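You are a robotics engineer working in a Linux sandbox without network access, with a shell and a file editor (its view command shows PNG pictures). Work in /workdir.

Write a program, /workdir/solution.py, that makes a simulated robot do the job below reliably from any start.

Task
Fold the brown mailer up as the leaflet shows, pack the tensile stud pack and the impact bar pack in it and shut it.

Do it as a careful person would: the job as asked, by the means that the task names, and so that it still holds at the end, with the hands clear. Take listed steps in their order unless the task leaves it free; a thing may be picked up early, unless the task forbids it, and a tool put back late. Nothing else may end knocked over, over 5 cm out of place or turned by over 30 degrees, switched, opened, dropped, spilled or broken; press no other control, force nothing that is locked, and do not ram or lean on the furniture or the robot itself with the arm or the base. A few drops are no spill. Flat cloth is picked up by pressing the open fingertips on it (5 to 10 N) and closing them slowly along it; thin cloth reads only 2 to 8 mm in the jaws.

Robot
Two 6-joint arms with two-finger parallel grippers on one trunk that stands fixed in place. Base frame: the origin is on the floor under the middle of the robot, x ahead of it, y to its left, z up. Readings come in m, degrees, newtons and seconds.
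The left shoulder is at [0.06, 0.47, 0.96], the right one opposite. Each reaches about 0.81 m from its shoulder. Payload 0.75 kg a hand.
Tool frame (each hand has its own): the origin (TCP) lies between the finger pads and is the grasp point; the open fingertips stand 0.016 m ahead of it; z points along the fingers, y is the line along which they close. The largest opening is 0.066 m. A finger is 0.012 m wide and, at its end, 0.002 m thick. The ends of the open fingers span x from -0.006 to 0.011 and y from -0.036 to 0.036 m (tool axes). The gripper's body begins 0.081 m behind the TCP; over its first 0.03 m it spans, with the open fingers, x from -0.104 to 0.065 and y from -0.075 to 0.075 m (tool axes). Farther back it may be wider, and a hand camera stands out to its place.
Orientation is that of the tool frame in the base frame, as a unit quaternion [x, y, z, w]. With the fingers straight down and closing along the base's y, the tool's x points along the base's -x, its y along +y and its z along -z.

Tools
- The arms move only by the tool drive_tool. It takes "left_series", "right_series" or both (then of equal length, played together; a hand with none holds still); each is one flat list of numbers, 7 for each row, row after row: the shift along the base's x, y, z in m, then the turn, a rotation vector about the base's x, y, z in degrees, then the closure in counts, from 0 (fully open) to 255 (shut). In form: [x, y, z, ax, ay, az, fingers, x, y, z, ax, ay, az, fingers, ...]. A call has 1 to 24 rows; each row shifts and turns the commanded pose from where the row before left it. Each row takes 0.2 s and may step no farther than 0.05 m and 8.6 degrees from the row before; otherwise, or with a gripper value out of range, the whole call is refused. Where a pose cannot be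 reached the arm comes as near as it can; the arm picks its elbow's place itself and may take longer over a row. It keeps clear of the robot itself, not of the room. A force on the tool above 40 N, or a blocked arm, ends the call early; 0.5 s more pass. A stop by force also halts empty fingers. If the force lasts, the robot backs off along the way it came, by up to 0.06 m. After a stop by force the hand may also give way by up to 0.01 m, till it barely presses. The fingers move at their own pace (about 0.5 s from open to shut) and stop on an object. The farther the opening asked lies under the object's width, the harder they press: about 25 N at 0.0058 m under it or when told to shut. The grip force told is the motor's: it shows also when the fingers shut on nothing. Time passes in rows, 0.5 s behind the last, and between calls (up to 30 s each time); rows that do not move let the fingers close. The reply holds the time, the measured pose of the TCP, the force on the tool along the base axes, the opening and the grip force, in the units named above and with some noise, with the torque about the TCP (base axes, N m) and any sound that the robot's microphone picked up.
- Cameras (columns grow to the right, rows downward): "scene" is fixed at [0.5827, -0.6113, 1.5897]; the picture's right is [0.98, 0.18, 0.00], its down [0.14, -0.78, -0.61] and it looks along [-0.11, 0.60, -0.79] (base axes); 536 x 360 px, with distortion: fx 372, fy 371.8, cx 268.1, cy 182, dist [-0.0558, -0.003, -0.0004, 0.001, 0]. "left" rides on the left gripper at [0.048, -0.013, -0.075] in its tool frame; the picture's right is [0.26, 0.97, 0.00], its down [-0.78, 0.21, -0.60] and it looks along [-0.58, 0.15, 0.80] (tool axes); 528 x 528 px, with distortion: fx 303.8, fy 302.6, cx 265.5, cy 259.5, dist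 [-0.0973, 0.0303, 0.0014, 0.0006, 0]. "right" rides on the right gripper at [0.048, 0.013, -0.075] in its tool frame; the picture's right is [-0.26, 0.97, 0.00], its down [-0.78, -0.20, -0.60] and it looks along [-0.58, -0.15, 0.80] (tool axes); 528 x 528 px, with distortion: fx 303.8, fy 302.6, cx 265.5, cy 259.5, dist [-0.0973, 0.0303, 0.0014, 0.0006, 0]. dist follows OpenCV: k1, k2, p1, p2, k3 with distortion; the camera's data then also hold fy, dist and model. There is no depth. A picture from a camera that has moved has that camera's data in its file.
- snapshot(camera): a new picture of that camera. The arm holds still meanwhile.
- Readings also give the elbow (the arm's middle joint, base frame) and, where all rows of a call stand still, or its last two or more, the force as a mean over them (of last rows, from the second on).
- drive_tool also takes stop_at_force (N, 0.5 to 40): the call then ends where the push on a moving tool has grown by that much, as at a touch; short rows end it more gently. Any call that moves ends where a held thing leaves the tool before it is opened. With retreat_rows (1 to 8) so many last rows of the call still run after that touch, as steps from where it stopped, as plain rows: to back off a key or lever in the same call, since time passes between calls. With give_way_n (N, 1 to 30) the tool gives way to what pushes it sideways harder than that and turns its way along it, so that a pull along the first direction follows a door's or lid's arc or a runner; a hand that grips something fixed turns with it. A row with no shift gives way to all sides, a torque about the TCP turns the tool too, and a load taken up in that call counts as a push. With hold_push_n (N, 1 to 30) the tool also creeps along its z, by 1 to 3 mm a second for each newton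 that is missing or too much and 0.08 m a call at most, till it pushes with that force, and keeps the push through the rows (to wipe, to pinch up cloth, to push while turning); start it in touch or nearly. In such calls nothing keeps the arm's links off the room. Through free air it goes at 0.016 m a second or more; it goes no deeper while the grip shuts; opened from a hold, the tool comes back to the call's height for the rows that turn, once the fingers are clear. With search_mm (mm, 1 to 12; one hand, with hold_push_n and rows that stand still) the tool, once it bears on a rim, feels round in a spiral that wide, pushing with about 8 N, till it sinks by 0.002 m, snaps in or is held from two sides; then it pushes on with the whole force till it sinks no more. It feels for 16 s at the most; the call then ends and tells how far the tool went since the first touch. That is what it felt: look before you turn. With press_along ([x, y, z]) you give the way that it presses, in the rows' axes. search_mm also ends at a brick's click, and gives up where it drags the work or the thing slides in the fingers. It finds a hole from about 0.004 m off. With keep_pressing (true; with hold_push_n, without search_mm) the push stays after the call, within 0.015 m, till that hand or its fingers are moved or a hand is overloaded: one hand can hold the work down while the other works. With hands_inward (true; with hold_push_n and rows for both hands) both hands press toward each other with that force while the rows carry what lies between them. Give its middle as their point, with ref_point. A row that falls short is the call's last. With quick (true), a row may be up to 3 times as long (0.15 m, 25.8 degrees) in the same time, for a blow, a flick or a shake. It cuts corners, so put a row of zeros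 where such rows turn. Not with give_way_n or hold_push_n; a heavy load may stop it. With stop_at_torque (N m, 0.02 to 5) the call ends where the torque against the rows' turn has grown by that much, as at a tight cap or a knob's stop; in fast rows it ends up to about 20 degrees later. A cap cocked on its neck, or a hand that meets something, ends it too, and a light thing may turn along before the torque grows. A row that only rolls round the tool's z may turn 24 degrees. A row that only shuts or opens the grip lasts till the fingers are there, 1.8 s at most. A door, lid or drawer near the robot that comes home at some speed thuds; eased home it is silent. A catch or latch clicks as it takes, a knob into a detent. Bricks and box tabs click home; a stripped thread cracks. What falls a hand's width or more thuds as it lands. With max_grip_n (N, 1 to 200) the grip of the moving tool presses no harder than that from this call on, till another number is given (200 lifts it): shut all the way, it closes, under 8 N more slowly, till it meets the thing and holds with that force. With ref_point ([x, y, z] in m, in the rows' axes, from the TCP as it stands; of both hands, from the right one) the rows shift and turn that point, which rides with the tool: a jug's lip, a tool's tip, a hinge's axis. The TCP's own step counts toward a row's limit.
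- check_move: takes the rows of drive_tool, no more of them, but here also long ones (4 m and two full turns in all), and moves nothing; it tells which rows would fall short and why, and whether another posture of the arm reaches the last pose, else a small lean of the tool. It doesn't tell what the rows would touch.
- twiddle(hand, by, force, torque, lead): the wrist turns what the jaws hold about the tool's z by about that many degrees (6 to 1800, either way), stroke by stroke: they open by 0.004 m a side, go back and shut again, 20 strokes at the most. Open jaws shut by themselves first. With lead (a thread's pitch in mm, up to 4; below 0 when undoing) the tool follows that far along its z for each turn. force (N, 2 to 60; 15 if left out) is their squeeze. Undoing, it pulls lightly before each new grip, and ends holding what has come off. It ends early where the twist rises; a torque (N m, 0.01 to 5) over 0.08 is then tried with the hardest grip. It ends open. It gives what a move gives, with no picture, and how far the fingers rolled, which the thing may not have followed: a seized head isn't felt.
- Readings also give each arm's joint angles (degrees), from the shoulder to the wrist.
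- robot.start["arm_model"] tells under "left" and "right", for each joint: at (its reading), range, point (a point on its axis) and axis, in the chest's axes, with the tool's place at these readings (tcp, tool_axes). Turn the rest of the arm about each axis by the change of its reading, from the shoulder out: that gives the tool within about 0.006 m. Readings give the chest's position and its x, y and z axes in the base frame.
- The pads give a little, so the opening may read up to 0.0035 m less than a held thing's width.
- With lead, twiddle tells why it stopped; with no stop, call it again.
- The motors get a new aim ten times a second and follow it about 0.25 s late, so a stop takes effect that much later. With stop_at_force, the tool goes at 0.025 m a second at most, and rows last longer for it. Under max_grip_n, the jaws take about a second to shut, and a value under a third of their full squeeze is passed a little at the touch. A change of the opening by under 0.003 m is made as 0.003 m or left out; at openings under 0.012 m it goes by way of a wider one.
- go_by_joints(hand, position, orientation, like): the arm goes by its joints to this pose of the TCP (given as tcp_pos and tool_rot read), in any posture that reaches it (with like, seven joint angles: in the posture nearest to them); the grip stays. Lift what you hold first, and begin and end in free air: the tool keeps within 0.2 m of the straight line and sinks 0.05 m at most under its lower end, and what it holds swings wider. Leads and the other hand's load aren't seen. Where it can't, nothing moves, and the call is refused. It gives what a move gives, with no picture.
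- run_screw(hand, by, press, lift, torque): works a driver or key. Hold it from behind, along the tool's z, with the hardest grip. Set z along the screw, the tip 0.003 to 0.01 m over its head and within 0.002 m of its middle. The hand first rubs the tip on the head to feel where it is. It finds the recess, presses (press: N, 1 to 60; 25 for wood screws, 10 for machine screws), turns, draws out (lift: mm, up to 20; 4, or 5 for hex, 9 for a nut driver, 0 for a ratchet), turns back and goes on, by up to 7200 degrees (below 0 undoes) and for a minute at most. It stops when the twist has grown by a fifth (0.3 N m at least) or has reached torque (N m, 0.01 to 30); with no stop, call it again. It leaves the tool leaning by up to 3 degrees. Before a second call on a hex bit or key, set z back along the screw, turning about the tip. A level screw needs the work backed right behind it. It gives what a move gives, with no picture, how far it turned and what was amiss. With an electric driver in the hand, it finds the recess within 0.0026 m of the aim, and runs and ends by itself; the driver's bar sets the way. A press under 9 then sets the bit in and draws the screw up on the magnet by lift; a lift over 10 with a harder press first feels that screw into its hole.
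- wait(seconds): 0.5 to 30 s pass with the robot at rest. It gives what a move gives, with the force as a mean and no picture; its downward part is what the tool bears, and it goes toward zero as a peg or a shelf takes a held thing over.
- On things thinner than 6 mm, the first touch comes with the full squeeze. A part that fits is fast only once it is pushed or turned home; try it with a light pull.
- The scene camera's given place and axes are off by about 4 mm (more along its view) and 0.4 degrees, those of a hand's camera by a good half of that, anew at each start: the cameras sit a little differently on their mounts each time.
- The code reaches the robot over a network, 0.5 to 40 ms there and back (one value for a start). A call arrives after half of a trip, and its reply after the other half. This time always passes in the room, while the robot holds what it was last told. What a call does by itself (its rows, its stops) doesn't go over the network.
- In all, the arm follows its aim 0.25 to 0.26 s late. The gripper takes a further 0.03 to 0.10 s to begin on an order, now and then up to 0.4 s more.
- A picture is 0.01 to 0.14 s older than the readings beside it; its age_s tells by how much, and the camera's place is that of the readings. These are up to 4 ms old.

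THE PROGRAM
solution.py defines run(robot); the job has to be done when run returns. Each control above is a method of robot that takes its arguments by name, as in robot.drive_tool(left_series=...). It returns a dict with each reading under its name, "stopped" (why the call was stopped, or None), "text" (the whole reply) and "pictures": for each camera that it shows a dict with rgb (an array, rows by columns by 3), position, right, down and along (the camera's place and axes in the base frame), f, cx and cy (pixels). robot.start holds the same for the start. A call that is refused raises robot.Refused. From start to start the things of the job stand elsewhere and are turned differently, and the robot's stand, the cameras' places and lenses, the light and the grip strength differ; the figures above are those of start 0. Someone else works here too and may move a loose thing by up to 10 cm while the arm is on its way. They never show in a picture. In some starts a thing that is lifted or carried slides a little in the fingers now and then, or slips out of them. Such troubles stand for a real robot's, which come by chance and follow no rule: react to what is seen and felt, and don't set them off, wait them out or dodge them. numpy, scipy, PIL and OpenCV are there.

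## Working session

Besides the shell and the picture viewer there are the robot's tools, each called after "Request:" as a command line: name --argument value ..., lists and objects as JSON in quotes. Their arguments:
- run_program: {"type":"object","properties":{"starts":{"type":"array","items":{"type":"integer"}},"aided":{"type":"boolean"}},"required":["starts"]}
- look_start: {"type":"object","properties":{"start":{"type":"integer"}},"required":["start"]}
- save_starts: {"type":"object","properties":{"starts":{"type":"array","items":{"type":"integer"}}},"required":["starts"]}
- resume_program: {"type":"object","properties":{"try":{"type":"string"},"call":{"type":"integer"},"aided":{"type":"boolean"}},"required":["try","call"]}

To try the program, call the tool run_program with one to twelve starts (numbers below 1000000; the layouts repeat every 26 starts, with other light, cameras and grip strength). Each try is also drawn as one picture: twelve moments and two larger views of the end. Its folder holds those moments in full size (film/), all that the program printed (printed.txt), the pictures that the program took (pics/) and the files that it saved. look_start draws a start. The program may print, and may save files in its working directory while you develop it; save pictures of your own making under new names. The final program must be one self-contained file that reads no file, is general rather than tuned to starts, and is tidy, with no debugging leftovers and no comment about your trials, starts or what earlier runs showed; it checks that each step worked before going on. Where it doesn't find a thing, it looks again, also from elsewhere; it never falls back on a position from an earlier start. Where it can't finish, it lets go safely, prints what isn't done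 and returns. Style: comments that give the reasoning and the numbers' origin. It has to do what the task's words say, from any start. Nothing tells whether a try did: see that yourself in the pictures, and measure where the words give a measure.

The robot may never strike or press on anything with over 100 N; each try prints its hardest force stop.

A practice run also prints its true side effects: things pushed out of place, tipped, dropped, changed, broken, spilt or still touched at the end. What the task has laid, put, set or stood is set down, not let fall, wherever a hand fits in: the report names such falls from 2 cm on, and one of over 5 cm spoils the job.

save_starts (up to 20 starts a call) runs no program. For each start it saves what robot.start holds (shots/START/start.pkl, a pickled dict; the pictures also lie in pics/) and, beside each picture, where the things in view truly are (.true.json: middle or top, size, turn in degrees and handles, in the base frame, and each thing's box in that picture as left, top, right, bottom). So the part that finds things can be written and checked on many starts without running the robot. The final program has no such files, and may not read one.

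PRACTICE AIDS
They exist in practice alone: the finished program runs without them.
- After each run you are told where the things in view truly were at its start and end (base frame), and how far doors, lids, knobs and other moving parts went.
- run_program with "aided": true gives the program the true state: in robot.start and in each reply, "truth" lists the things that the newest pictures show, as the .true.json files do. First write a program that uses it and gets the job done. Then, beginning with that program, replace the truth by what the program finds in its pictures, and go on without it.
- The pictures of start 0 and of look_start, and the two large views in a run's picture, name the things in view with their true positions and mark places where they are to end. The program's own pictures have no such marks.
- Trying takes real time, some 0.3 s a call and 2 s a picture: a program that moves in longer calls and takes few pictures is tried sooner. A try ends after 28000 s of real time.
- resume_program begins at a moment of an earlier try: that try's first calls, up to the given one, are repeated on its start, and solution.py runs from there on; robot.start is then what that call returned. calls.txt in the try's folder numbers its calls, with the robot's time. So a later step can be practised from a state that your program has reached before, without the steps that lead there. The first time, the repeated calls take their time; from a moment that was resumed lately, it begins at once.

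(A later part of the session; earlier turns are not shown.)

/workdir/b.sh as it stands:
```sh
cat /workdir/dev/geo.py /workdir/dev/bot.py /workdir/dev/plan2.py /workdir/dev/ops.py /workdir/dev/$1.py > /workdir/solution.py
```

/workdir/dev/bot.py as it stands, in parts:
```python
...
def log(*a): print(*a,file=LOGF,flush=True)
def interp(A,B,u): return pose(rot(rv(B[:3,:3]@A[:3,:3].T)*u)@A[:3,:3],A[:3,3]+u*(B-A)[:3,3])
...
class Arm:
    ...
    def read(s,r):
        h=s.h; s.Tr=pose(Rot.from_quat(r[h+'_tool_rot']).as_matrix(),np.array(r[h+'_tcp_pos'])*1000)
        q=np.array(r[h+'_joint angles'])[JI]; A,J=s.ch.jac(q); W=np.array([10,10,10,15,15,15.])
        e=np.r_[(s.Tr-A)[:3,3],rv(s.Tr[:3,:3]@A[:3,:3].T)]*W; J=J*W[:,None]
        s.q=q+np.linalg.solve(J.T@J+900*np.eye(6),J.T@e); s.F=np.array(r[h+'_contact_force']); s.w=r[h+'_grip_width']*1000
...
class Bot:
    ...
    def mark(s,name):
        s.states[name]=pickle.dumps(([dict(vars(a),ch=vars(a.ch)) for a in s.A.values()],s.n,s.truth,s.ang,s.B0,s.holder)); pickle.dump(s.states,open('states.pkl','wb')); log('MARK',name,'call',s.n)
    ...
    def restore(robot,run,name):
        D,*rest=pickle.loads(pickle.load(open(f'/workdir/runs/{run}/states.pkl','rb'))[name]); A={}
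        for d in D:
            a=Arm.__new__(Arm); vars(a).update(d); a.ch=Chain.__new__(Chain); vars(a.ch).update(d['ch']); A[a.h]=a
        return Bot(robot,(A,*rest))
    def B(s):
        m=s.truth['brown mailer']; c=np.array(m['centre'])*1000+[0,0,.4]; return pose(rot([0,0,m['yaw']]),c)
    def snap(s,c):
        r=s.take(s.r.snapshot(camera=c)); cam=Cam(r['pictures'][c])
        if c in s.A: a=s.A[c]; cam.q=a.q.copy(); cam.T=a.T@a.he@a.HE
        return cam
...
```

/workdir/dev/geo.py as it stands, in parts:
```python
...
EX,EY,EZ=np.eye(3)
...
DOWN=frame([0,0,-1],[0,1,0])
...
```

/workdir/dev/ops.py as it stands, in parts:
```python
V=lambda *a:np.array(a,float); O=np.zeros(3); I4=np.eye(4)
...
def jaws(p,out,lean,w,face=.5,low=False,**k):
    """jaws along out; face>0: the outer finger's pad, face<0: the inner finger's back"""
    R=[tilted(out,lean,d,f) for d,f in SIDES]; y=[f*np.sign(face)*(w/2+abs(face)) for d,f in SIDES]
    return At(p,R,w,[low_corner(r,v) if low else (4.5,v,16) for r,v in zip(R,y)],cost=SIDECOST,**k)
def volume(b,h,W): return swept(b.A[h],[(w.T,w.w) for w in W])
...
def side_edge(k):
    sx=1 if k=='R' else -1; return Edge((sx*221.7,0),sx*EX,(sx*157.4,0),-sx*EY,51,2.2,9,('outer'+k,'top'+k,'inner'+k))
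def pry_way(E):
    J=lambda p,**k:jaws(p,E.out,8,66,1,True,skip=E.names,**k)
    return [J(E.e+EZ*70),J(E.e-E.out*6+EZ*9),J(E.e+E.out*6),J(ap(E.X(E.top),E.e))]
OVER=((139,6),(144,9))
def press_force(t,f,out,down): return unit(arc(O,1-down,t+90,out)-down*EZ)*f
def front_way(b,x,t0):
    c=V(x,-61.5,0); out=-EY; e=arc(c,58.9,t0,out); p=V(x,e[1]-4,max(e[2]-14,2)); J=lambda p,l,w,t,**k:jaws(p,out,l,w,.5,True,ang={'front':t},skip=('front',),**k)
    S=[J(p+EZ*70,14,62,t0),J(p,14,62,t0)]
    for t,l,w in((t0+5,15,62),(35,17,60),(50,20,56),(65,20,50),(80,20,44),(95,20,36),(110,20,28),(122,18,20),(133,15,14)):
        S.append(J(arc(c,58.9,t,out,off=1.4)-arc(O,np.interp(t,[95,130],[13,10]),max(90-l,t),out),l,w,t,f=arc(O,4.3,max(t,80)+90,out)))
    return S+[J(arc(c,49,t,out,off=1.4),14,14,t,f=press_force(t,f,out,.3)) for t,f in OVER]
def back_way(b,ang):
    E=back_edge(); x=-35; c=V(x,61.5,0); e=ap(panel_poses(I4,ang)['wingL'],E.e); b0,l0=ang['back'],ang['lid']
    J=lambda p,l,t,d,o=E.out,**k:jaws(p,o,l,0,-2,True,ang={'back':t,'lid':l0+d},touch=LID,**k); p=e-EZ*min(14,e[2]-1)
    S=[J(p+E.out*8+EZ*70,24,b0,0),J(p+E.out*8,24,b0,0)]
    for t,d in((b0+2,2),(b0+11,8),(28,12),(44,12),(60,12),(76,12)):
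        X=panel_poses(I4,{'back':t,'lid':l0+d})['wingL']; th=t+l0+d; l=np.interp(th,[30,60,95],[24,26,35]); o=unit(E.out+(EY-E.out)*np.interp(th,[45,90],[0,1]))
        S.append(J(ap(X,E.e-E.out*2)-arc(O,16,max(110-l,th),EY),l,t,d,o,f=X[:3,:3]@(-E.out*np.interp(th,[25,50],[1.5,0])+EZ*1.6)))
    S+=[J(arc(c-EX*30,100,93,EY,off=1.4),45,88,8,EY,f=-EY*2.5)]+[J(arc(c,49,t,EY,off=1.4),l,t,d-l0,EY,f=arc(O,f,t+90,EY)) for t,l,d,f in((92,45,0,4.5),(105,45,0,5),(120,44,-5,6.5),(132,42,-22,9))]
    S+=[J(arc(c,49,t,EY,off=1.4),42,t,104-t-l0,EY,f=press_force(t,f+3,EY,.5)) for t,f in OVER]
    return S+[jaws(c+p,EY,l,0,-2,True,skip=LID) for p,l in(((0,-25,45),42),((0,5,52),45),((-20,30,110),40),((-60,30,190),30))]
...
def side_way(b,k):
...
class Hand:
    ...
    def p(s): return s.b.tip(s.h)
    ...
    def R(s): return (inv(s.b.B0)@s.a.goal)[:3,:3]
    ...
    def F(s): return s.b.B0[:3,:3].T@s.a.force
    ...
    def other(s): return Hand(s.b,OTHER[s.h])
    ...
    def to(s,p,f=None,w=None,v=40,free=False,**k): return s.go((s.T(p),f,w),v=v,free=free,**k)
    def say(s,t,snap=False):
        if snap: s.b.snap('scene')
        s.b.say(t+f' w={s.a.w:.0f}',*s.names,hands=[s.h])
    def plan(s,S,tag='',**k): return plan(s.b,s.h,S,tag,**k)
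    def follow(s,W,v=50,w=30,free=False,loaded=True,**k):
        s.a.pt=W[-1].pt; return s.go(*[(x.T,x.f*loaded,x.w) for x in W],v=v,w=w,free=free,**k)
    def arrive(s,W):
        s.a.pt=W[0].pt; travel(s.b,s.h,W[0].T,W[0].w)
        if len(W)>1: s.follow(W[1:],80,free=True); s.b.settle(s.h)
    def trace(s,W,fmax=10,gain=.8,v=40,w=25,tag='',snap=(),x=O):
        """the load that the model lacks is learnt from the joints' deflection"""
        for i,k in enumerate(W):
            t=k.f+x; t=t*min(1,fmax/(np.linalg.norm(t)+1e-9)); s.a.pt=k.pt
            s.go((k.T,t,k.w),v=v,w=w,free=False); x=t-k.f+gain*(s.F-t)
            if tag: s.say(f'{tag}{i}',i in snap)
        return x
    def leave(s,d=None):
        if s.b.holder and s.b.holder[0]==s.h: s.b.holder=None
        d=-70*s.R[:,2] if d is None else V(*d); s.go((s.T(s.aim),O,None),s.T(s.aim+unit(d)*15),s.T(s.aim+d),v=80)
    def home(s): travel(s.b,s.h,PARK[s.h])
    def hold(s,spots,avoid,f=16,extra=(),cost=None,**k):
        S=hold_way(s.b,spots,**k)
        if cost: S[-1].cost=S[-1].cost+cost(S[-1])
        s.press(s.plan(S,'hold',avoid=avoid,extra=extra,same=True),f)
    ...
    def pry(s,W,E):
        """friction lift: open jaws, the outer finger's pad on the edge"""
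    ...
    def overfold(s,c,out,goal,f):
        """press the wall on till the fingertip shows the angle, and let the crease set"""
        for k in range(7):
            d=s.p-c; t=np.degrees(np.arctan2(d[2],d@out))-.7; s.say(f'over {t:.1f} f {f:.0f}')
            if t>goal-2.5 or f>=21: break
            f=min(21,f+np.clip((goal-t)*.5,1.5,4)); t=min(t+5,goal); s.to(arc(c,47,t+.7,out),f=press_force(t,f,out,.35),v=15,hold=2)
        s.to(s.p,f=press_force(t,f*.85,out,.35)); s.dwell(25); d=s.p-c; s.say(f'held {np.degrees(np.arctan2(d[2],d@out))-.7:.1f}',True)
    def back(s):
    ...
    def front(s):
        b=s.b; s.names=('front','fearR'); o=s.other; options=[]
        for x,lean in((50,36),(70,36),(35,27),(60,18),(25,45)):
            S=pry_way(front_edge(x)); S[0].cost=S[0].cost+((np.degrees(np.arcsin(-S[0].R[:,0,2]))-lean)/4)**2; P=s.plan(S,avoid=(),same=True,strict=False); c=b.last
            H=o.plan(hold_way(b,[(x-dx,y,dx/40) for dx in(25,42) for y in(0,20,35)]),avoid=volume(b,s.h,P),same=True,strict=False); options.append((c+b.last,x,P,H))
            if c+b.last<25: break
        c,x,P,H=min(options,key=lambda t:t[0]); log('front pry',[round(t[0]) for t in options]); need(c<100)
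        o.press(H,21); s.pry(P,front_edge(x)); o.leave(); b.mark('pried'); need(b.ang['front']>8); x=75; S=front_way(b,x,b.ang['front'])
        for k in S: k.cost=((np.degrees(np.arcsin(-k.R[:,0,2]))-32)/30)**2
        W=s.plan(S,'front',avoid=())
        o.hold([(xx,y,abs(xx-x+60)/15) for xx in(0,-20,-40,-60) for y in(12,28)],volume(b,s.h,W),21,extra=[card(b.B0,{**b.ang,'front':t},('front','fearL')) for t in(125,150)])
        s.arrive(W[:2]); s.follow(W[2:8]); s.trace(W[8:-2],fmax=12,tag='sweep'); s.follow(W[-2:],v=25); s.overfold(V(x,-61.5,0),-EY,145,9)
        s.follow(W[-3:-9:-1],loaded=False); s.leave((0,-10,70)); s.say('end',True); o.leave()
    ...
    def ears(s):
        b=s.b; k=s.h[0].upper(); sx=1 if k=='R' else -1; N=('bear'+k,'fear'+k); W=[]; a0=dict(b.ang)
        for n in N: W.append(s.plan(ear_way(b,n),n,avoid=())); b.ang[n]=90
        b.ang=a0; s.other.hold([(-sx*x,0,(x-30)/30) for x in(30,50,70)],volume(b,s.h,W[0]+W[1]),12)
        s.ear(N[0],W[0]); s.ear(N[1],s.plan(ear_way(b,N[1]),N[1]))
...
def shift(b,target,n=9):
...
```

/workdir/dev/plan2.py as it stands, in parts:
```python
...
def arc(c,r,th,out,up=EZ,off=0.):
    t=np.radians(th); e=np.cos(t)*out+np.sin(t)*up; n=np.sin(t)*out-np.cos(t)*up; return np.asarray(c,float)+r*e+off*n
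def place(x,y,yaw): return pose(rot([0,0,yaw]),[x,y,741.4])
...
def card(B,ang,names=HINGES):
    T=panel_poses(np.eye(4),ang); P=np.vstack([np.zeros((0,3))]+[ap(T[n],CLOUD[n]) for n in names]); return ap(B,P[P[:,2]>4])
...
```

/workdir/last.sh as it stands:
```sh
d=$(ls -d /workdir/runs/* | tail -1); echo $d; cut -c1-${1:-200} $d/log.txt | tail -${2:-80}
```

View /workdir/runs/059_start4/film.png

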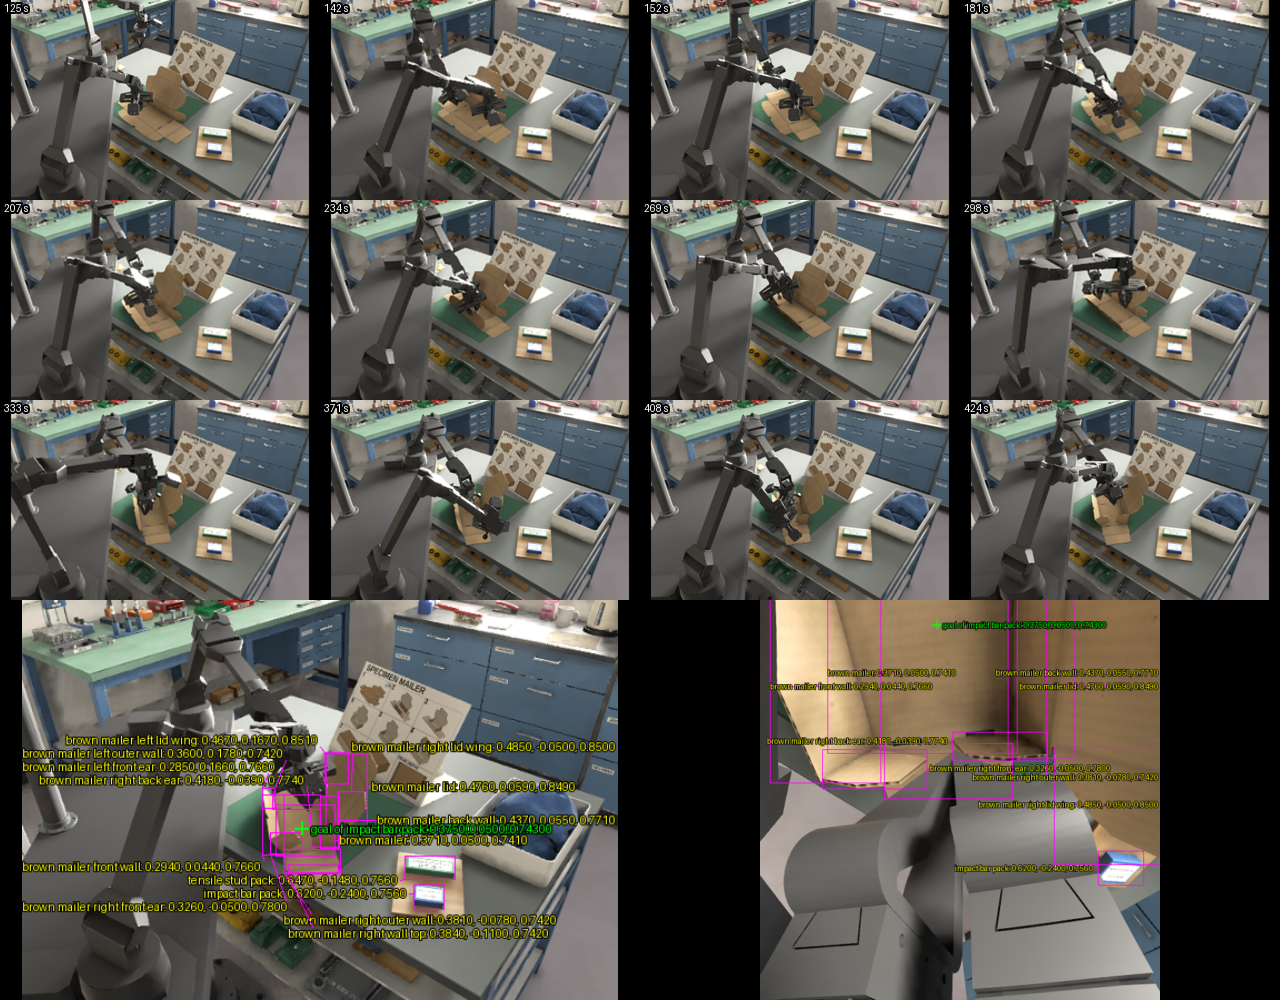

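View /workdir/start0/pics/000_scene.png

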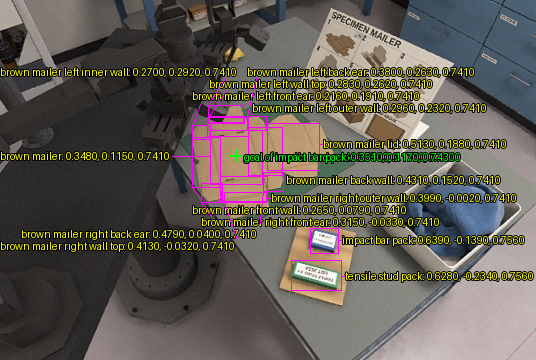

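```bash
cd /workdir; cat > dev/e36.py <<'P'
def main(robot):
    b=Bot.restore(robot,'059_start4','pried'); b.B0=b.B(); o,s=Hand(b,'left'),Hand(b,'right'); b.things={}; s.names=('front','back')
    x=75; S=front_way(b,x,b.ang['front'])
    for k in S: k.cost=((np.degrees(np.arcsin(-k.R[:,0,2]))-32)/30)**2
    W=s.plan(S,'front',avoid=())
    o.hold([(xx,y,abs(xx-x+60)/15) for xx in(0,-20,-40,-60) for y in(12,28)],volume(b,s.h,W),21,extra=[card(b.B0,{**b.ang,'front':t},('front','fearL')) for t in(125,150)])
    s.arrive(W[:2]); b.mark('at'); log('holder z',o.R[:,2],'x',o.R[:,0])
    for w in W[2:-2]:
        w.f=w.f+[-.5*w.f[1],0,0]; s.follow([w]); s.say(f'{w.ang} {w.f.round(1)} z{w.R[:,2].round(2)}'); log('      holder',o.F.round(1),o.p.round(1))
P
sh b.sh e36
```

```text
(no output)
```

Request:
resume_program --try "059_start4" --call 101 --aided true

```text
start 4: the program ran to its end; ended at 226 s after 20 calls; force stops 0; side effects: sp mailer is still touched; sp mailer front is still touched; picture: runs/060_start4/film.png
truly, at the start (base frame, m): brown mailer middle [0.371, 0.027, 0.741], turned -53.0 degrees; tensile stud pack middle [0.647, -0.148, 0.756], turned -17.0 degrees; brown mailer inside top [0.375, 0.029, 0.743], turned -53.0 degrees; impact bar pack middle [0.62, -0.24, 0.756], turned -17.0 degrees; brown mailer left outer wall middle [0.294, 0.129, 0.741], turned to 0.0 degrees (shut 90.0, open 0.0); brown mailer left wall top middle [0.274, 0.155, 0.741], turned to 0.0 degrees (shut 90.0, open 0.0); brown mailer left front ear middle [0.226, 0.07, 0.741], turned to -0.0 degrees (shut 90.0, open 0.0); brown mailer left inner wall middle [0.255, 0.181, 0.741], turned to 0.0 degrees (shut 90.0, open 0.0); brown mailer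 left back ear middle [0.369, 0.179, 0.741], turned to 0.0 degrees (shut 90.0, open 0.0); brown mailer front wall middle [0.299, -0.028, 0.741], turned to 0.0 degrees (shut 90.0, open 0.0); brown mailer back wall middle [0.444, 0.082, 0.741], turned to -0.0 degrees (shut 90.0, open 0.0); brown mailer left lid wing middle [0.451, 0.223, 0.741], turned to 0.0 degrees (shut 90.0, open 0.0); brown mailer lid middle [0.515, 0.136, 0.741], turned to -0.0 degrees (shut 90.0, open 0.0); brown mailer right outer wall middle [0.449, -0.075, 0.741], turned to 0.0 degrees (shut 90.0, open 0.0); brown mailer right front ear middle [0.374, -0.125, 0.741], turned to -0.0 degrees (shut 90.0, open 0.0); brown mailer right back ear middle [0.517, -0.016, 0.741], turned to 0.0 degrees (shut 90.0, open 0.0)
truly, at the end (base frame, m): brown mailer middle [0.374, 0.071, 0.741], turned -64.0 degrees; tensile stud pack middle [0.647, -0.148, 0.756], turned -17.0 degrees; brown mailer inside top [0.378, 0.073, 0.743], turned -64.0 degrees; impact bar pack middle [0.62, -0.24, 0.756], turned -17.0 degrees; brown mailer back wall middle [0.432, 0.099, 0.771], turned to 84.6 degrees (shut 90.0, open 0.0); brown mailer right front ear middle [0.387, -0.058, 0.764], turned to 0.0 degrees (shut 90.0, open 0.0); brown mailer front wall middle [0.335, 0.052, 0.764], turned to 128.3 degrees (shut 90.0, open 0.0); brown mailer left outer wall middle [0.319, 0.186, 0.742], turned to 0.1 degrees (shut 90.0, open 0.0); brown mailer left back ear middle [0.394, 0.211, 0.768], turned to -31.3 degrees (shut 90.0, open 0.0); brown mailer right outer wall middle [0.429, -0.045, 0.742], turned to 0.0 degrees (shut 90.0, open 0.0); brown mailer left front ear middle [0.282, 0.162, 0.764], turned to 0.0 degrees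 (shut 90.0, open 0.0); brown mailer right wall top middle [0.444, -0.074, 0.742], turned to 0.1 degrees (shut 90.0, open 0.0); brown mailer left wall top middle [0.305, 0.216, 0.742], turned to 0.1 degrees (shut 90.0, open 0.0); brown mailer right back ear middle [0.496, -0.002, 0.768], turned to -31.3 degrees (shut 90.0, open 0.0); brown mailer lid middle [0.461, 0.112, 0.853], turned to -23.5 degrees (shut 90.0, open 0.0); brown mailer left lid wing middle [0.414, 0.211, 0.854], turned to 1.4 degrees (shut 90.0, open 0.0)
truly, parts that move: brown mailer left outer wall turns from 90 (shut) to 0 (open) degrees: 0 at the start, 0 to 0.1 on the way, 0.1 at the end; brown mailer left wall top turns from 90 (shut) to 0 (open) degrees: 0 at the start, 0 to 0.1 on the way, 0.1 at the end; brown mailer left front ear turns from 90 (shut) to 0 (open) degrees: -0 at the start, -0 to -0 on the way, 0 at the end; brown mailer left inner wall turns from 90 (shut) to 0 (open) degrees: 0 at the start, 0 to 0 on the way, -0 at the end; brown mailer left back ear turns from 90 (shut) to 0 (open) degrees: 0 at the start, -31.3 to 0 on the way, -31.3 at the end; brown mailer front wall turns from 90 (shut) to 0 (open) degrees: 0 at the start, 0 to 128.3 on the way, 128.3 at the end; brown mailer back wall turns from 90 (shut) to 0 (open) degrees: -0 at the start, -0 to 88.7 on the way, 84.6 at the end; brown mailer left lid wing turns from 90 (shut) to 0 (open) degrees: 0 at the start, 0 to 1.4 on the way, 1.4 at the end
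```

```bash
cd /workdir; sh last.sh 200 100
```

```text
/workdir/runs/060_start4
plan front right 7 {}
plan hold left 23 {'hands': 18, 'finger': 4, 'body': 8}
108 hold w=0 l tip [-38.9  29.    3.5] err [1.1 1.  0.7] P [  0.3  -0.3 -17.8] box [ 1.  1. -0.] -67.0 0
MARK at call 112
holder z [ 0.15  0.27 -0.95] x [0.95 0.23 0.22]
113 {'front': 26.3} [-2.1  4.2  0.7] z[-0.16  0.26 -0.95] w=62 r tip [  72.7 -111.1   13.3] err [-2.3  0.5  1. ] P [-1.2  3.8  0.7] box [ 1.  1. -0.] -67.0 0 front=28.2 back=84.9
      holder [  2.9  -2.7 -20.4] [-38.6  29.    3.5]
114 {'front': 35} [-2.1  4.2  0.7] z[-0.16  0.29 -0.94] w=60 r tip [  72.1 -103.7   20.4] err [-2.9  3.   0.2] P [ 2.4 -1.7  6.4] box [ 1.  1. -0.] -67.0 0 front=38.8 back=84.9
      holder [  3.   -2.7 -20.9] [-38.6  29.    3.5]
115 {'front': 50} [-2.1  4.2  0.7] z[-0.16  0.34 -0.93] w=56 r tip [ 72.  -95.7  30.4] err [-3.   0.3 -1.6] P [0.1 2.  4. ] box [1. 1. 1.] -67.0 0 front=49.8 back=84.9
      holder [  3.   -2.7 -21.2] [-38.5  29.    3.5]
116 {'front': 65} [-2.1  4.2  0.7] z[-0.16  0.34 -0.93] w=50 r tip [ 72.3 -85.6  37.1] err [-2.7 -2.4 -3.4] P [0.5 2.  5.6] box [1. 1. 1.] -67.0 0 front=61.4 back=84.9
      holder [  3.   -2.7 -21.6] [-38.5  29.1   3.5]
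117 {'front': 80} [-2.1  4.2  0.7] z[-0.16  0.34 -0.93] w=44 r tip [ 73.4 -74.2  41.8] err [-1.6 -3.4 -3.1] P [0.6 1.8 5.1] box [2. 1. 1.] -66.0 0 front=74.2 back=84.8
      holder [  2.7  -2.8 -21.8] [-38.2  29.3   3.6]
118 {'front': 95} [-2.1  4.3 -0.4] z[-0.31  0.33 -0.89] w=37 r tip [ 72.7 -59.8  43.6] err [-2.3 -0.9 -2.3] P [1.1 0.7 5. ] box [ 2.  1. -0.] -66.0 0 front=92.1 back=84.8
      holder [  2.6  -2.9 -21.7] [-38.2  29.5   3.5]
119 {'front': 110} [-2.   4.  -1.5] z[-0.31  0.33 -0.89] w=28 r tip [ 72.6 -47.5  45. ] err [-2.4 -0.8  0.2] P [ 0.9  0.4 -0.3] box [ 2.  3. -0.] -65.0 0 front=104.3 back=84.7
      holder [  2.6  -2.8 -21.7] [-38.2  29.5   3.5]
120 {'front': 122} [-1.8  3.6 -2.3] z[-0.31  0.29 -0.9 ] w=20 r tip [ 72.1 -37.   42.6] err [-2.9  0.2  1. ] P [ 1.5 -0.2  0.5] box [ 3.  4. -0.] -65.0 0 front=116.6 back=84.6
      holder [  2.4  -2.5 -21.7] [-38.1  29.5   3.5]
121 {'front': 133} [-1.6  3.1 -2.9] z[-0.31  0.25 -0.92] w=14 r tip [ 72.  -28.   38.4] err [-3.   1.2  1.7] P [ 1.6 -0.6  0.4] box [ 3.  4. -0.] -64.0 0 front=128.3 back=84.6
      holder [  1.6  -2.4 -21. ] [-38.2  29.5   3.5]
```

```bash
cd /workdir; python3 - <<'P'
s=open('dev/ops.py').read()
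a=s.index("def front_way"); z=s.index("def back_way")
s=s[:a]+'''def front_way(b,x,t0):
    c=V(x,-61.5,0); out=-EY; e=arc(c,58.9,t0,out,off=1.4); p=V(x,e[1]-6,max(e[2]-9,2)); J=lambda p,l,w,t,**k:jaws(p,out,l,w,.5,True,ang={'front':t},skip=('front',),**k)
    S=[J(p+EZ*70,14,62,t0),J(p,14,62,t0)]
    for t,l,w,m,d in((t0+5,15,62,9,0),(35,17,60,9,0),(50,20,56,9,0),(65,20,50,10,.2),(80,20,44,11,.5),(95,20,36,12.5,.6),(110,20,28,14,.6),(122,18,20,15,.6),(133,15,14,15.5,.5)):
        S.append(J(arc(c-EX*max(t-80,0)/7,58.9,t,out,off=1.4)-arc(O,m,max(90-l,t),out),l,w,t,f=arc(O,np.interp(t,[30,110],[3.6,5.2]),max(t,40)+90,out)-arc(O,5*d,t,out)-EX*2*d))
    S+=[J(arc(c-EX*8,44,t,out,off=1.4),14,14,t,f=press_force(t,f,out,.5)) for t,f in OVER]
    for k in S: k.cost=((np.degrees(np.arcsin(-k.R[:,0,2]))-32)/30)**2
    return S
'''+s[z:]
s=s.replace("""x=75; S=front_way(b,x,b.ang['front'])
        for k in S: k.cost=((np.degrees(np.arcsin(-k.R[:,0,2]))-32)/30)**2
        W=s.plan(S,'front',avoid=())""","""x=78
        W=s.plan(front_way(b,x,b.ang['front']),'front',avoid=())""")
s=s.replace("s.follow(W[2:8]); s.trace(W[8:-2],fmax=12,tag='sweep'); s.follow(W[-2:],v=25); s.overfold(V(x,-61.5,0),-EY,145,9)","s.follow(W[2:7]); s.say('up'); s.follow(W[7:-2],v=35); s.say('over'); s.follow(W[-2:],v=25); s.overfold(V(x-8,-61.5,0),-EY,156,9)")
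s=s.replace("s.to(arc(c,47,t+.7,out),f=press_force(t,f,out,.35),v=15,hold=2)","s.to(arc(c,np.hypot(d@out,d[2]),t+.7,out),f=press_force(t,f,out,.45),v=15,hold=2)").replace("f=press_force(t,f*.85,out,.35)","f=press_force(t,f*.85,out,.45)")
s=s.replace("s.other.hold([(-sx*x,0,(x-30)/30)","s.home(); s.other.hold([(-sx*x,0,(x-30)/30)")
open('dev/ops.py','w').write(s)
P
cat > dev/e36.py <<'P'
def main(robot):
    b=Bot.restore(robot,'059_start4','pried'); b.B0=b.B(); o,s=Hand(b,'left'),Hand(b,'right'); b.things={}; s.names=('front','back'); L,R=o,s
    x=78; W=s.plan(front_way(b,x,b.ang['front']),'front',avoid=())
    o.hold([(xx,y,abs(xx-x+60)/15) for xx in(0,-20,-40,-60) for y in(12,28)],volume(b,s.h,W),21,extra=[card(b.B0,{**b.ang,'front':t},('front','fearL')) for t in(125,150)])
    s.arrive(W[:2]); s.follow(W[2:7]); s.say('up'); s.follow(W[7:-2],v=35); s.say('over'); s.follow(W[-2:],v=25); s.overfold(V(x-8,-61.5,0),-EY,156,9)
    s.follow(W[-3:-9:-1],loaded=False); s.leave((0,-10,70)); s.say('end',True); o.leave()
    b.mark('front'); R.home(); L.home(); b.snap('scene'); b.B0=b.B(); s.say('home')
    shift(b,place(365,50,-90)); b.mark('moved2'); s.say('moved'); L.home()
    R.ears(); b.mark('earsR'); L.leave(); R.home(); b.snap('scene'); b.B0=b.B(); L.ears(); b.mark('ears'); log(b.ang)
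P
sh b.sh e36
```

```text
(no output)
```

Request:
resume_program --try "059_start4" --call 101 --aided true

```text
start 4: the program ran to its end; ended at 530 s after 119 calls; force stops 0; side effects: sp mailer is still touched; picture: runs/061_start4/film.png
truly, at the start (base frame, m): brown mailer middle [0.371, 0.027, 0.741], turned -53.0 degrees; tensile stud pack middle [0.647, -0.148, 0.756], turned -17.0 degrees; brown mailer inside top [0.375, 0.029, 0.743], turned -53.0 degrees; impact bar pack middle [0.62, -0.24, 0.756], turned -17.0 degrees; brown mailer left outer wall middle [0.294, 0.129, 0.741], turned to 0.0 degrees (shut 90.0, open 0.0); brown mailer left wall top middle [0.274, 0.155, 0.741], turned to 0.0 degrees (shut 90.0, open 0.0); brown mailer left front ear middle [0.226, 0.07, 0.741], turned to -0.0 degrees (shut 90.0, open 0.0); brown mailer left inner wall middle [0.255, 0.181, 0.741], turned to 0.0 degrees (shut 90.0, open 0.0); brown mailer left back ear middle [0.369, 0.179, 0.741], turned to 0.0 degrees (shut 90.0, open 0.0); brown mailer front wall middle [0.299, -0.028, 0.741], turned to 0.0 degrees (shut 90.0, open 0.0); brown mailer back wall middle [0.444, 0.082, 0.741], turned to -0.0 degrees (shut 90.0, open 0.0); brown mailer left lid wing middle [0.451, 0.223, 0.741], turned to 0.0 degrees (shut 90.0, open 0.0); brown mailer lid middle [0.515, 0.136, 0.741], turned to -0.0 degrees (shut 90.0, open 0.0); brown mailer right outer wall middle [0.449, -0.075, 0.741], turned to 0.0 degrees (shut 90.0, open 0.0); brown mailer right front ear middle [0.374, -0.125, 0.741], turned to -0.0 degrees (shut 90.0, open 0.0); brown mailer right back ear middle [0.517, -0.016, 0.741], turned to 0.0 degrees (shut 90.0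, open 0.0)
truly, at the end (base frame, m): brown mailer middle [0.369, 0.051, 0.741], turned -87.0 degrees; tensile stud pack middle [0.647, -0.148, 0.756], turned -17.0 degrees; brown mailer inside top [0.373, 0.051, 0.743], turned -87.0 degrees; impact bar pack middle [0.62, -0.24, 0.756], turned -17.0 degrees; brown mailer right back ear middle [0.418, -0.04, 0.777], turned to 93.5 degrees (shut 90.0, open 0.0); brown mailer right front ear middle [0.33, -0.047, 0.777], turned to 89.0 degrees (shut 90.0, open 0.0); brown mailer right outer wall middle [0.376, -0.077, 0.741], turned to 0.0 degrees (shut 90.0, open 0.0); brown mailer back wall middle [0.439, 0.055, 0.77], turned to 72.7 degrees (shut 90.0, open 0.0); brown mailer left front ear middle [0.32, 0.143, 0.777], turned to 91.0 degrees (shut 90.0, open 0.0); brown mailer front wall middle [0.299, 0.047, 0.769], turned to 72.0 degrees (shut 90.0, open 0.0); brown mailer right wall top middle [0.378, -0.11, 0.742], turned to 0.1 degrees (shut 90.0, open 0.0); brown mailer left back ear middle [0.408, 0.148, 0.777], turned to 90.5 degrees (shut 90.0, open 0.0); brown mailer left outer wall middle [0.363, 0.179, 0.742], turned to 0.0 degrees (shut 90.0, open 0.0); brown mailer left inner wall middle [0.359, 0.244, 0.742], turned to -0.0 degrees (shut 90.0, open 0.0); brown mailer right inner wall middle [0.379, -0.142, 0.742], turned to -0.0 degrees (shut 90.0, open 0.0); brown mailer lid middle [0.488, 0.057, 0.843], turned to -24.3 degrees (shut 90.0, open 0.0)
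truly, parts that move: brown mailer left outer wall turns from 90 (shut) to 0 (open) degrees: 0 at the start, 0 to 0.1 on the way, 0 at the end; brown mailer left wall top turns from 90 (shut) to 0 (open) degrees: 0 at the start, 0 to 0 on the way, 0 at the end; brown mailer left front ear turns from 90 (shut) to 0 (open) degrees: -0 at the start, -26 to 153.4 on the way, 91 at the end; brown mailer left inner wall turns from 90 (shut) to 0 (open) degrees: 0 at the start, 0 to 0 on the way, -0 at the end; brown mailer left back ear turns from 90 (shut) to 0 (open) degrees: 0 at the start, 0 to 90.5 on the way, 90.5 at the end; brown mailer front wall turns from 90 (shut) to 0 (open) degrees: 0 at the start, 0 to 145.8 on the way, 72 at the end; brown mailer back wall turns from 90 (shut) to 0 (open) degrees: -0 at the start, -0 to 84.9 on the way, 72.7 at the end; brown mailer left lid wing turns from 90 (shut) to 0 (open) degrees: 0 at the start, 0 to 1.4 on the way, 1.3 at the end
```

```bash
cd /workdir; sh last.sh 200 100
```

```text
/workdir/runs/061_start4
plan front right 7 {}
plan hold left 23 {'finger': 4, 'body': 8}
110 hold w=0 l tip [-38.2  27.9   3.5] err [ 1.8 -0.1  0.7] P [ -0.9  -0.3 -18.5] box [ 1.  1. -0.] -67.0 0
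114 up w=45 r tip [ 77.4 -72.2  45.5] err [-0.6 -1.  -1.4] P [-0.1  4.3 -1. ] box [ 2.  1. -0.] -66.0 0 front=77.1 back=84.7
115 over w=16 r tip [ 70.6 -35.4  33. ] err [ 0.1 -2.5  0.3] P [-2.7  5.1 -7.6] box [ 2.  3. -0.] -65.0 0 front=124.5 back=84.6
116 over 138.8 f 9 w=18 r tip [ 70.3 -28.3  28.4] err [ 0.3 -1.6  1.4] P [ -2.7   6.7 -13.9] box [ 2.  3. -0.] -65.0 0 front=136.2 back=84.6
117 over 141.7 f 13 w=18 r tip [ 70.4 -26.6  26.9] err [ 0.4 -0.7  1.5] P [ -1.4   6.4 -15.4] box [ 2.  3. -0.] -65.0 0 front=139.1 back=84.6
118 over 144.8 f 17 w=19 r tip [ 70.2 -24.9  25.1] err [ 0.2 -0.5  1.3] P [ -1.8   8.  -18.9] box [ 2.  3. -0.] -65.0 0 front=142.8 back=84.6
119 over 147.3 f 21 w=19 r tip [ 70.3 -23.7  23.6] err [ 0.3 -0.8  1.8] P [ -0.9   7.5 -21.3] box [ 2.  3. -0.] -65.0 0 front=145.6 back=84.6
122 held 146.7 w=19 r tip [ 70.5 -23.8  24.1] err [ 0.2 -0.1  0.5] P [ -0.7   6.4 -17.9] box [ 2.  3. -0.] -65.0 0 front=145.3 back=84.6
125 end w=50 r tip [ 77.3 -94.9 113.4] err [-0.7 -0.6 -0. ] P [-1.6  2.1 -0.9] box [ 2.  3. -0.] -64.0 0 front=86.6 back=84.5
MARK front call 126
131 home w=50 r tip [ 288.2 -201.3  262.6] err [ 0.7 -2.7  0. ] P [ 0.2 -0.9  3.5] box [-0.  0. -0.] -64.0 0 front=86.6 back=84.5
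plan shift left 2 {}
plan shift right 1 {}
145 shift l tip [-101.1   39.     2.7] err [-1.5 -0.7  0.2] P [  2.4   3.4 -12.2] r tip [130.8 -72.1   2.6] err [ 0.4  0.4 -0. ] P [-1.2 -2.6 -7.7] box [ 16. -13.  -0.] -87.0 0
shifted [-1.  3.] 2.999999999999992
MARK moved2 call 147
147 moved w=0 r tip [133.9 -18.2  70.6] err [-0.1  0.7 -0.1] P [ 0.7 -0.9  2.6] box [ 0.  0. -0.] -87.0 0 front=86.4 back=82.2
plan bearR right 22 {'finger': 4, 'body': 5, 'touch': 7}
plan fearR right 7 {'finger': 4}
plan hold left 1 {}
158 hold w=0 l tip [-30.3   0.2   1.9] err [-0.3  0.2 -0.2] P [  0.3   0.1 -12.5] box [ 0.  0. -1.] -87.0 0
165 bearR0 w=0 r tip [73.  27.  32.5] err [-2.2  0.   1.5] P [-1.2  1.2 -1.4] box [ 0.  0. -1.] -87.0 0 bearR=128.2 back=80.1
166 bearR1 w=0 r tip [61.  39.8 30.4] err [-0.7  2.3  0.9] P [ 3.8 -2.5 -0.9] box [ 0.  0. -1.] -87.0 0 bearR=151.4 back=80.1
167 bearR2 w=0 r tip [61.6 40.2 23.5] err [ 2.5 -0.8 -5.6] P [ 3.7 -2.5  1.3] box [ 0.  0. -1.] -87.0 0 bearR=153.1 back=80.1
169 held w=0 r tip [61.4 42.5 22.8] err [ 2.3  1.5 -6.3] P [ 3.8 -3.   2. ] box [ 0.  0. -1.] -87.0 0 bearR=156.1 back=80.1
172 end w=0 r tip [181.3  37.   70.6] err [-0.4  2.6 -0.5] P [ 0.1 -1.  -2.3] box [ 0.  1. -1.] -87.0 0 bearR=93.5 back=80.1
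plan fearR right 7 {'finger': 3}
177 fearR0 w=0 r tip [ 72.1 -27.1  28.6] err [-1.8 -1.7  0.2] P [ 1.9 -1.9  2.4] box [ 0.  1. -1.] -87.0 0 fearR=128.0 front=79.8
178 fearR1 w=0 r tip [ 60.5 -35.4  29.6] err [-1.2  0.2  2. ] P [ 2.4 -2.5 -0.6] box [ 0.  1. -1.] -87.0 0 fearR=142.7 front=77.9
179 fearR2 w=0 r tip [ 60.8 -42.8  24.5] err [ 2.  -3.2 -2.9] P [ 0.1 -0.9 -0.4] box [ 0.  1. -1.] -87.0 0 fearR=150.1 front=77.6
181 held w=0 r tip [ 60.3 -41.4  24.2] err [ 1.6 -1.8 -3.3] P [-1.1 -0.3 -0.7] box [ 0.  1. -1.] -87.0 0 fearR=149.1 front=77.5
184 end w=0 r tip [176.4 -25.9  69.7] err [0.8 1.3 0.3] P [ 0.8 -1.1  1.7] box [ 0.  1. -1.] -87.0 0 fearR=89.0 front=77.5
MARK earsR call 184
plan bearL left 21 {'body': 10, 'touch': 6}
plan fearL left 128 {'finger': -2, 'touch': 7}
plan hold right 4 {}
196 hold w=0 r tip [49.4  1.   2.5] err [-0.6  1.   0.5] P [ -0.9   0.6 -13.5] box [ 0.  0. -0.] -87.0 0
201 bearL0 w=0 l tip [-74.2  29.1  33.7] err [0.9 0.9 1.5] P [ 1.9  1.4 -0.3] box [ 0.  0. -0.] -87.0 0 bearL=-31.3? back=76.4
202 bearL1 w=0 l tip [-61.8  40.2  31.1] err [-0.1  1.4  0.7] P [ 5.1  4.  -4.7] box [ 0.  0. -0.] -87.0 0 bearL=-31.3? back=73.0
203 bearL2 w=0 l tip [-58.4  42.   29.3] err [ 0.5 -0.5 -0.4] P [ 1.7  1.7 -3. ] box [ 0.  0. -0.] -87.0 0 bearL=-31.3? back=72.7
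205 held w=0 l tip [-58.8  41.8  31.2] err [ 0.1 -0.6  1.5] P [-0.   0.3 -2.5] box [ 0.  0. -0.] -87.0 0 bearL=-31.3? back=72.7
208 end w=0 l tip [-180.2   25.8   73.7] err [0.2 1.6 1.6] P [ 1.3  0.5 -3.7] box [ 0.  0. -0.] -87.0 0 bearL=90.5 back=72.7
plan fearL left 17 {'finger': 3, 'touch': 6}
213 fearL0 w=0 l tip [-73.9 -30.7  33.3] err [ 0.5 -0.8 -0.4] P [-1.8 -2.4  2.6] box [ 0.  0. -0.] -87.0 0 fearL=138.8 front=92.1
214 fearL1 w=0 l tip [-62.2 -40.5  33.5] err [ 0.4 -1.7  1.8] P [ 0.5 -0.7 -4.5] box [ 0.  0. -0.] -87.0 0 fearL=153.4 front=81.3
215 fearL2 w=0 l tip [-62.  -43.8  27.5] err [-2.3 -1.6 -3.4] P [-3.3 -3.1  0.8] box [ 0.  0. -0.] -87.0 0 fearL=153.2 front=74.7
217 held w=0 l tip [-63.2 -45.9  25.2] err [-3.5 -3.7 -5.7] P [-3.2 -2.6  3. ] box [ 0.  0. -0.] -87.0 0 fearL=152.7 front=71.8
220 end w=0 l tip [-128.9  -32.4  102.4] err [ 1.6 -0.1  0.2] P [-3.2 -2.3  1. ] box [ 0.  0. -0.] -87.0 0 fearL=91.0 front=72.0
MARK ears call 220
{'outerL': 0.0, 'topL': 0.1, 'fearL': 91.0, 'innerL': -0.0, 'bearL': 90.5, 'front': 72.0, 'back': 72.7, 'wingL': 1.3, 'lid': -24.3, 'outerR': 0.0, 'fearR': 89.0, 'bearR': 93.5, 'innerR': -0.0, 'topR':
```

```bash
cd /workdir
cat > dev/e37.py <<'P'
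def main(robot):
    b=Bot.restore(robot,'061_start4','ears'); b.B0=b.B(); L,s=Hand(b,'left'),Hand(b,'right'); b.things={}; k='R'
    s.leave(); L.home(); s.home(); b.snap('scene'); b.B0=b.B(); E=side_edge(k); N=('outer'+k,'top'+k,'inner'+k); s.names=N
    P=s.plan(pry_way(E),'pry',same=True,avoid=()); a0=dict(b.ang); b.ang.update(topR=20,innerR=3,outerR=3); W=s.plan(side_way(b,k),'side',avoid=()); b.ang=a0
    L.hold([(x,0,(20-x)/30) for x in(0,-25,-50,-70)],volume(b,s.h,P+W),18)
    s.pry(P,E); b.mark('priedR')
    s.names=N+('fear'+k,'bear'+k,'front','back'); W=s.plan(side_way(b,k),'side')
    s.arrive(W[:2]); s.follow(W[2:5],v=30); s.say('lift'); s.trace(W[5:9],fmax=6,tag='up',snap=(3,),v=30,w=20); b.mark('upR')
    s.trace(W[9:12],fmax=6,tag='over',snap=(2,),v=30,w=20); b.mark('over'+k)
    s.trace(W[12:],fmax=8,tag='down',snap=(0,2,4),v=20,w=12); b.mark('down'+k); b.snap('left'); b.snap('right')
P
sh b.sh e37
```

```text
(no output)
```

Request:
resume_program --try "061_start4" --call 220 --aided true

```text
start 4: the program ran to its end; ended at 618 s after 52 calls; force stops 0; side effects: sp mailer is still touched; sp mailer right side is still touched; sp mailer right inner is still touched; picture: runs/062_start4/film.png
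truly, at the start (base frame, m): brown mailer middle [0.371, 0.027, 0.741], turned -53.0 degrees; tensile stud pack middle [0.647, -0.148, 0.756], turned -17.0 degrees; brown mailer inside top [0.375, 0.029, 0.743], turned -53.0 degrees; impact bar pack middle [0.62, -0.24, 0.756], turned -17.0 degrees; brown mailer left outer wall middle [0.294, 0.129, 0.741], turned to 0.0 degrees (shut 90.0, open 0.0); brown mailer left wall top middle [0.274, 0.155, 0.741], turned to 0.0 degrees (shut 90.0, open 0.0); brown mailer left front ear middle [0.226, 0.07, 0.741], turned to -0.0 degrees (shut 90.0, open 0.0); brown mailer left inner wall middle [0.255, 0.181, 0.741], turned to 0.0 degrees (shut 90.0, open 0.0); brown mailer left back ear middle [0.369, 0.179, 0.741], turned to 0.0 degrees (shut 90.0, open 0.0); brown mailer front wall middle [0.299, -0.028, 0.741], turned to 0.0 degrees (shut 90.0, open 0.0); brown mailer back wall middle [0.444, 0.082, 0.741], turned to -0.0 degrees (shut 90.0, open 0.0); brown mailer left lid wing middle [0.451, 0.223, 0.741], turned to 0.0 degrees (shut 90.0, open 0.0); brown mailer lid middle [0.515, 0.136, 0.741], turned to -0.0 degrees (shut 90.0, open 0.0); brown mailer right outer wall middle [0.449, -0.075, 0.741], turned to 0.0 degrees (shut 90.0, open 0.0); brown mailer right front ear middle [0.374, -0.125, 0.741], turned to -0.0 degrees (shut 90.0, open 0.0); brown mailer right back ear middle [0.517, -0.016, 0.741], turned to 0.0 degrees (shut 90.0, open 0.0)
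truly, at the end (base frame, m): brown mailer middle [0.37, 0.05, 0.741], turned -87.0 degrees; tensile stud pack middle [0.647, -0.148, 0.756], turned -17.0 degrees; brown mailer inside top [0.374, 0.05, 0.743], turned -87.0 degrees; impact bar pack middle [0.62, -0.24, 0.756], turned -17.0 degrees; brown mailer right inner wall middle [0.374, -0.023, 0.791], turned to 112.2 degrees (shut 90.0, open 0.0); brown mailer right wall top middle [0.375, -0.047, 0.804], turned to 12.2 degrees (shut 90.0, open 0.0); brown mailer right outer wall middle [0.375, -0.048, 0.771], turned to 90.2 degrees (shut 90.0, open 0.0); brown mailer right back ear middle [0.418, -0.042, 0.776], turned to 90.2 degrees (shut 90.0, open 0.0); brown mailer right front ear middle [0.331, -0.047, 0.777], turned to 90.2 degrees (shut 90.0, open 0.0); brown mailer left back ear middle [0.408, 0.147, 0.776], turned to 90.5 degrees (shut 90.0, open 0.0); brown mailer left front ear middle [0.321, 0.142, 0.777], turned to 90.9 degrees (shut 90.0, open 0.0); brown mailer back wall middle [0.44, 0.054, 0.77], turned to 73.2 degrees (shut 90.0, open 0.0); brown mailer front wall middle [0.3, 0.046, 0.769], turned to 73.0 degrees (shut 90.0, open 0.0); brown mailer left outer wall middle [0.363, 0.178, 0.742], turned to 0.0 degrees (shut 90.0, open 0.0); brown mailer right lid wing middle [0.494, -0.052, 0.844], turned to -0.0 degrees (shut 90.0, open 0.0); brown mailer lid middle [0.488, 0.056, 0.843], turned to -24.3 degrees (shut 90.0, open 0.0)
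truly, parts that move: brown mailer left outer wall turns from 90 (shut) to 0 (open) degrees: 0 at the start, 0 to 0.1 on the way, 0 at the end; brown mailer left wall top turns from 90 (shut) to 0 (open) degrees: 0 at the start, 0 to 0 on the way, 0 at the end; brown mailer left front ear turns from 90 (shut) to 0 (open) degrees: -0 at the start, -26 to 153.4 on the way, 90.9 at the end; brown mailer left inner wall turns from 90 (shut) to 0 (open) degrees: 0 at the start, 0 to 0 on the way, -0 at the end; brown mailer left back ear turns from 90 (shut) to 0 (open) degrees: 0 at the start, 0 to 90.5 on the way, 90.5 at the end; brown mailer front wall turns from 90 (shut) to 0 (open) degrees: 0 at the start, 0 to 145.8 on the way, 73 at the end; brown mailer back wall turns from 90 (shut) to 0 (open) degrees: -0 at the start, -0 to 84.9 on the way, 73.2 at the end; brown mailer left lid wing turns from 90 (shut) to 0 (open) degrees: 0 at the start, 0 to 1.4 on the way, 1.3 at the end
```

```bash
cd /workdir; sh last.sh 230 100; ls runs/062*/pics
```

```text
/workdir/runs/062_start4
plan pry right 0 {}
plan side right 4 {}
plan hold left 14 {'hands': 19, 'body': 10}
234 hold w=0 l tip [-24.1   0.9   3.5] err [0.9 0.9 0.6] P [ -0.6  -0.4 -17. ] box [ 1.  1. -0.] -87.0 0
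240 top w=66 r tip [216.1  -0.7   2. ] err [ 0.4 -0.7  0.6] P [ 0.2 -0.1 -1.6] box [ 1.  1. -0.] -87.0 0 outerR=-0.0 topR=0.0 innerR=-0.0
245 push w=66 r tip [223.   -1.5  -0.8] err [ 0.  -0.2  0.2] P [-7.5 -2.1  1.2] box [ 1.  1. -0.] -87.0 0 outerR=0.0 topR=0.0 innerR=-0.0
246 pry w=66 r tip [196.8  -1.4  50. ] err [-2.3 -0.1  1. ] P [-2.2 -2.7  1. ] box [ 1.  1. -0.] -87.0 0 outerR=-0.0 topR=15.7 innerR=42.3
249 pried w=66 r tip [224.3  -0.7 107.3] err [-0.   0.5 -0.6] P [ 0.3 -0.7  1.1] box [ 1.  1. -0.] -87.0 0 outerR=0.0 topR=0.5 innerR=15.8
MARK priedR call 249
plan side right 10 {'hands': 19}
253 lift w=0 r tip [161.   -0.   74.4] err [-0.  -0.   0.7] P [-2.1 -0.4  0.8] box [ 1.  1. -0.] -87.0 0 outerR=26.7 topR=16.1 innerR=44.2 fearR=89.0 bearR=93.5 front=72.0 back=72.8
254 up0 w=0 r tip [132.5  -0.4  84. ] err [ 1.7 -0.4 -2.7] P [-2.4  0.6  1.7] box [ 1.  1. -0.] -87.0 0 outerR=55.8 topR=11.1 innerR=33.0 fearR=89.0 bearR=93.5 front=72.0 back=72.8
255 up1 w=7 r tip [108.4   1.   91.2] err [0.1 1.  0.7] P [-2.4  0.3 -0.4] box [ 1.  1. -0.] -87.0 0 outerR=72.6 topR=9.9 innerR=31.2 fearR=89.0 bearR=93.5 front=72.0 back=72.8
256 up2 w=26 r tip [83.4  0.6 91.6] err [-1.2  0.6  1.6] P [-0.6 -0.7 -1.3] box [ 1.  1. -0.] -87.0 0 outerR=87.9 topR=9.8 innerR=31.2 fearR=89.0 bearR=93.5 front=72.0 back=72.8
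258 up3 w=44 r tip [63.5  0.5 82.2] err [ 1.8  0.5 -1.2] P [-0.8 -0.7 -0.4] box [ 1.  1. -0.] -87.0 0 outerR=95.0 topR=16.0 innerR=42.4 fearR=105.8 bearR=106.5 front=72.1 back=72.8
MARK upR call 258
259 over0 w=56 r tip [58.4  0.5 81.6] err [ 0.8  0.5 -1. ] P [-2.2  0.4 -3.1] box [ 1.  1. -0.] -87.0 0 outerR=95.2 topR=17.2 innerR=45.2 fearR=106.8 bearR=108.1 front=72.2 back=72.8
260 over1 w=56 r tip [53.6  0.3 70.6] err [ 1.8  0.3 -1.4] P [-0.5 -0.5  0.5] box [ 1.  1. -0.] -87.0 0 outerR=95.2 topR=20.1 innerR=60.4 fearR=106.8 bearR=108.2 front=72.2 back=72.8
262 over2 w=56 r tip [50.5  1.4 62.6] err [0.5 1.4 2.5] P [-0.  -0.7 -1.2] box [ 1.  1. -0.] -87.0 0 outerR=95.6 topR=21.0 innerR=71.8 fearR=108.0 bearR=109.0 front=72.2 back=72.7
MARK overR call 262
264 down0 w=48 r tip [50.5  2.3 52.9] err [-2.5  2.3  7.1] P [-2.   1.4 -5.1] box [ 1.  1. -0.] -87.0 0 outerR=94.0 topR=18.2 innerR=88.7 fearR=102.5 bearR=103.0 front=72.2 back=72.7
265 down1 w=44 r tip [53.   2.6 49.6] err [-4.7  2.6 13.1] P [ -4.6   3.7 -14.5] box [ 1.  1. -0.] -87.0 0 outerR=92.8 topR=13.9 innerR=98.1 fearR=98.0 bearR=98.4 front=72.1 back=72.5
267 down2 w=40 r tip [59.7  2.7 45.3] err [-5.2  2.7 16.5] P [ -7.3   6.1 -22.7] box [ 1.  1. -0.] -87.0 0 outerR=90.8 topR=9.3 innerR=111.2 fearR=91.3 bearR=91.5 front=72.1 back=72.5
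268 down3 w=37 r tip [64.6  3.1 45.5] err [-7.8  3.1 21.7] P [ -6.8   6.3 -25.9] box [ 1.  1. -0.] -87.0 0 outerR=90.8 topR=11.1 innerR=111.1 fearR=91.3 bearR=91.4 front=72.4 back=72.8
270 down4 w=35 r tip [69.6  3.2 45.4] err [-9.3  3.2 24.3] P [ -3.5   4.2 -25.4] box [ 1.  1. -0.] -87.0 0 outerR=90.2 topR=12.2 innerR=112.1 fearR=90.2 bearR=90.2 front=72.9 back=73.2
MARK downR call 270
265_scene.json
265_scene.png
271_scene.json
271_scene.png
295_scene.json
295_scene.png
304_scene.json
304_scene.png
308_scene.json
308_scene.png
310_scene.json
310_scene.png
313_scene.json
313_scene.png
316_scene.json
316_scene.png
317_left.json
317_left.png
318_right.json
318_right.png
```

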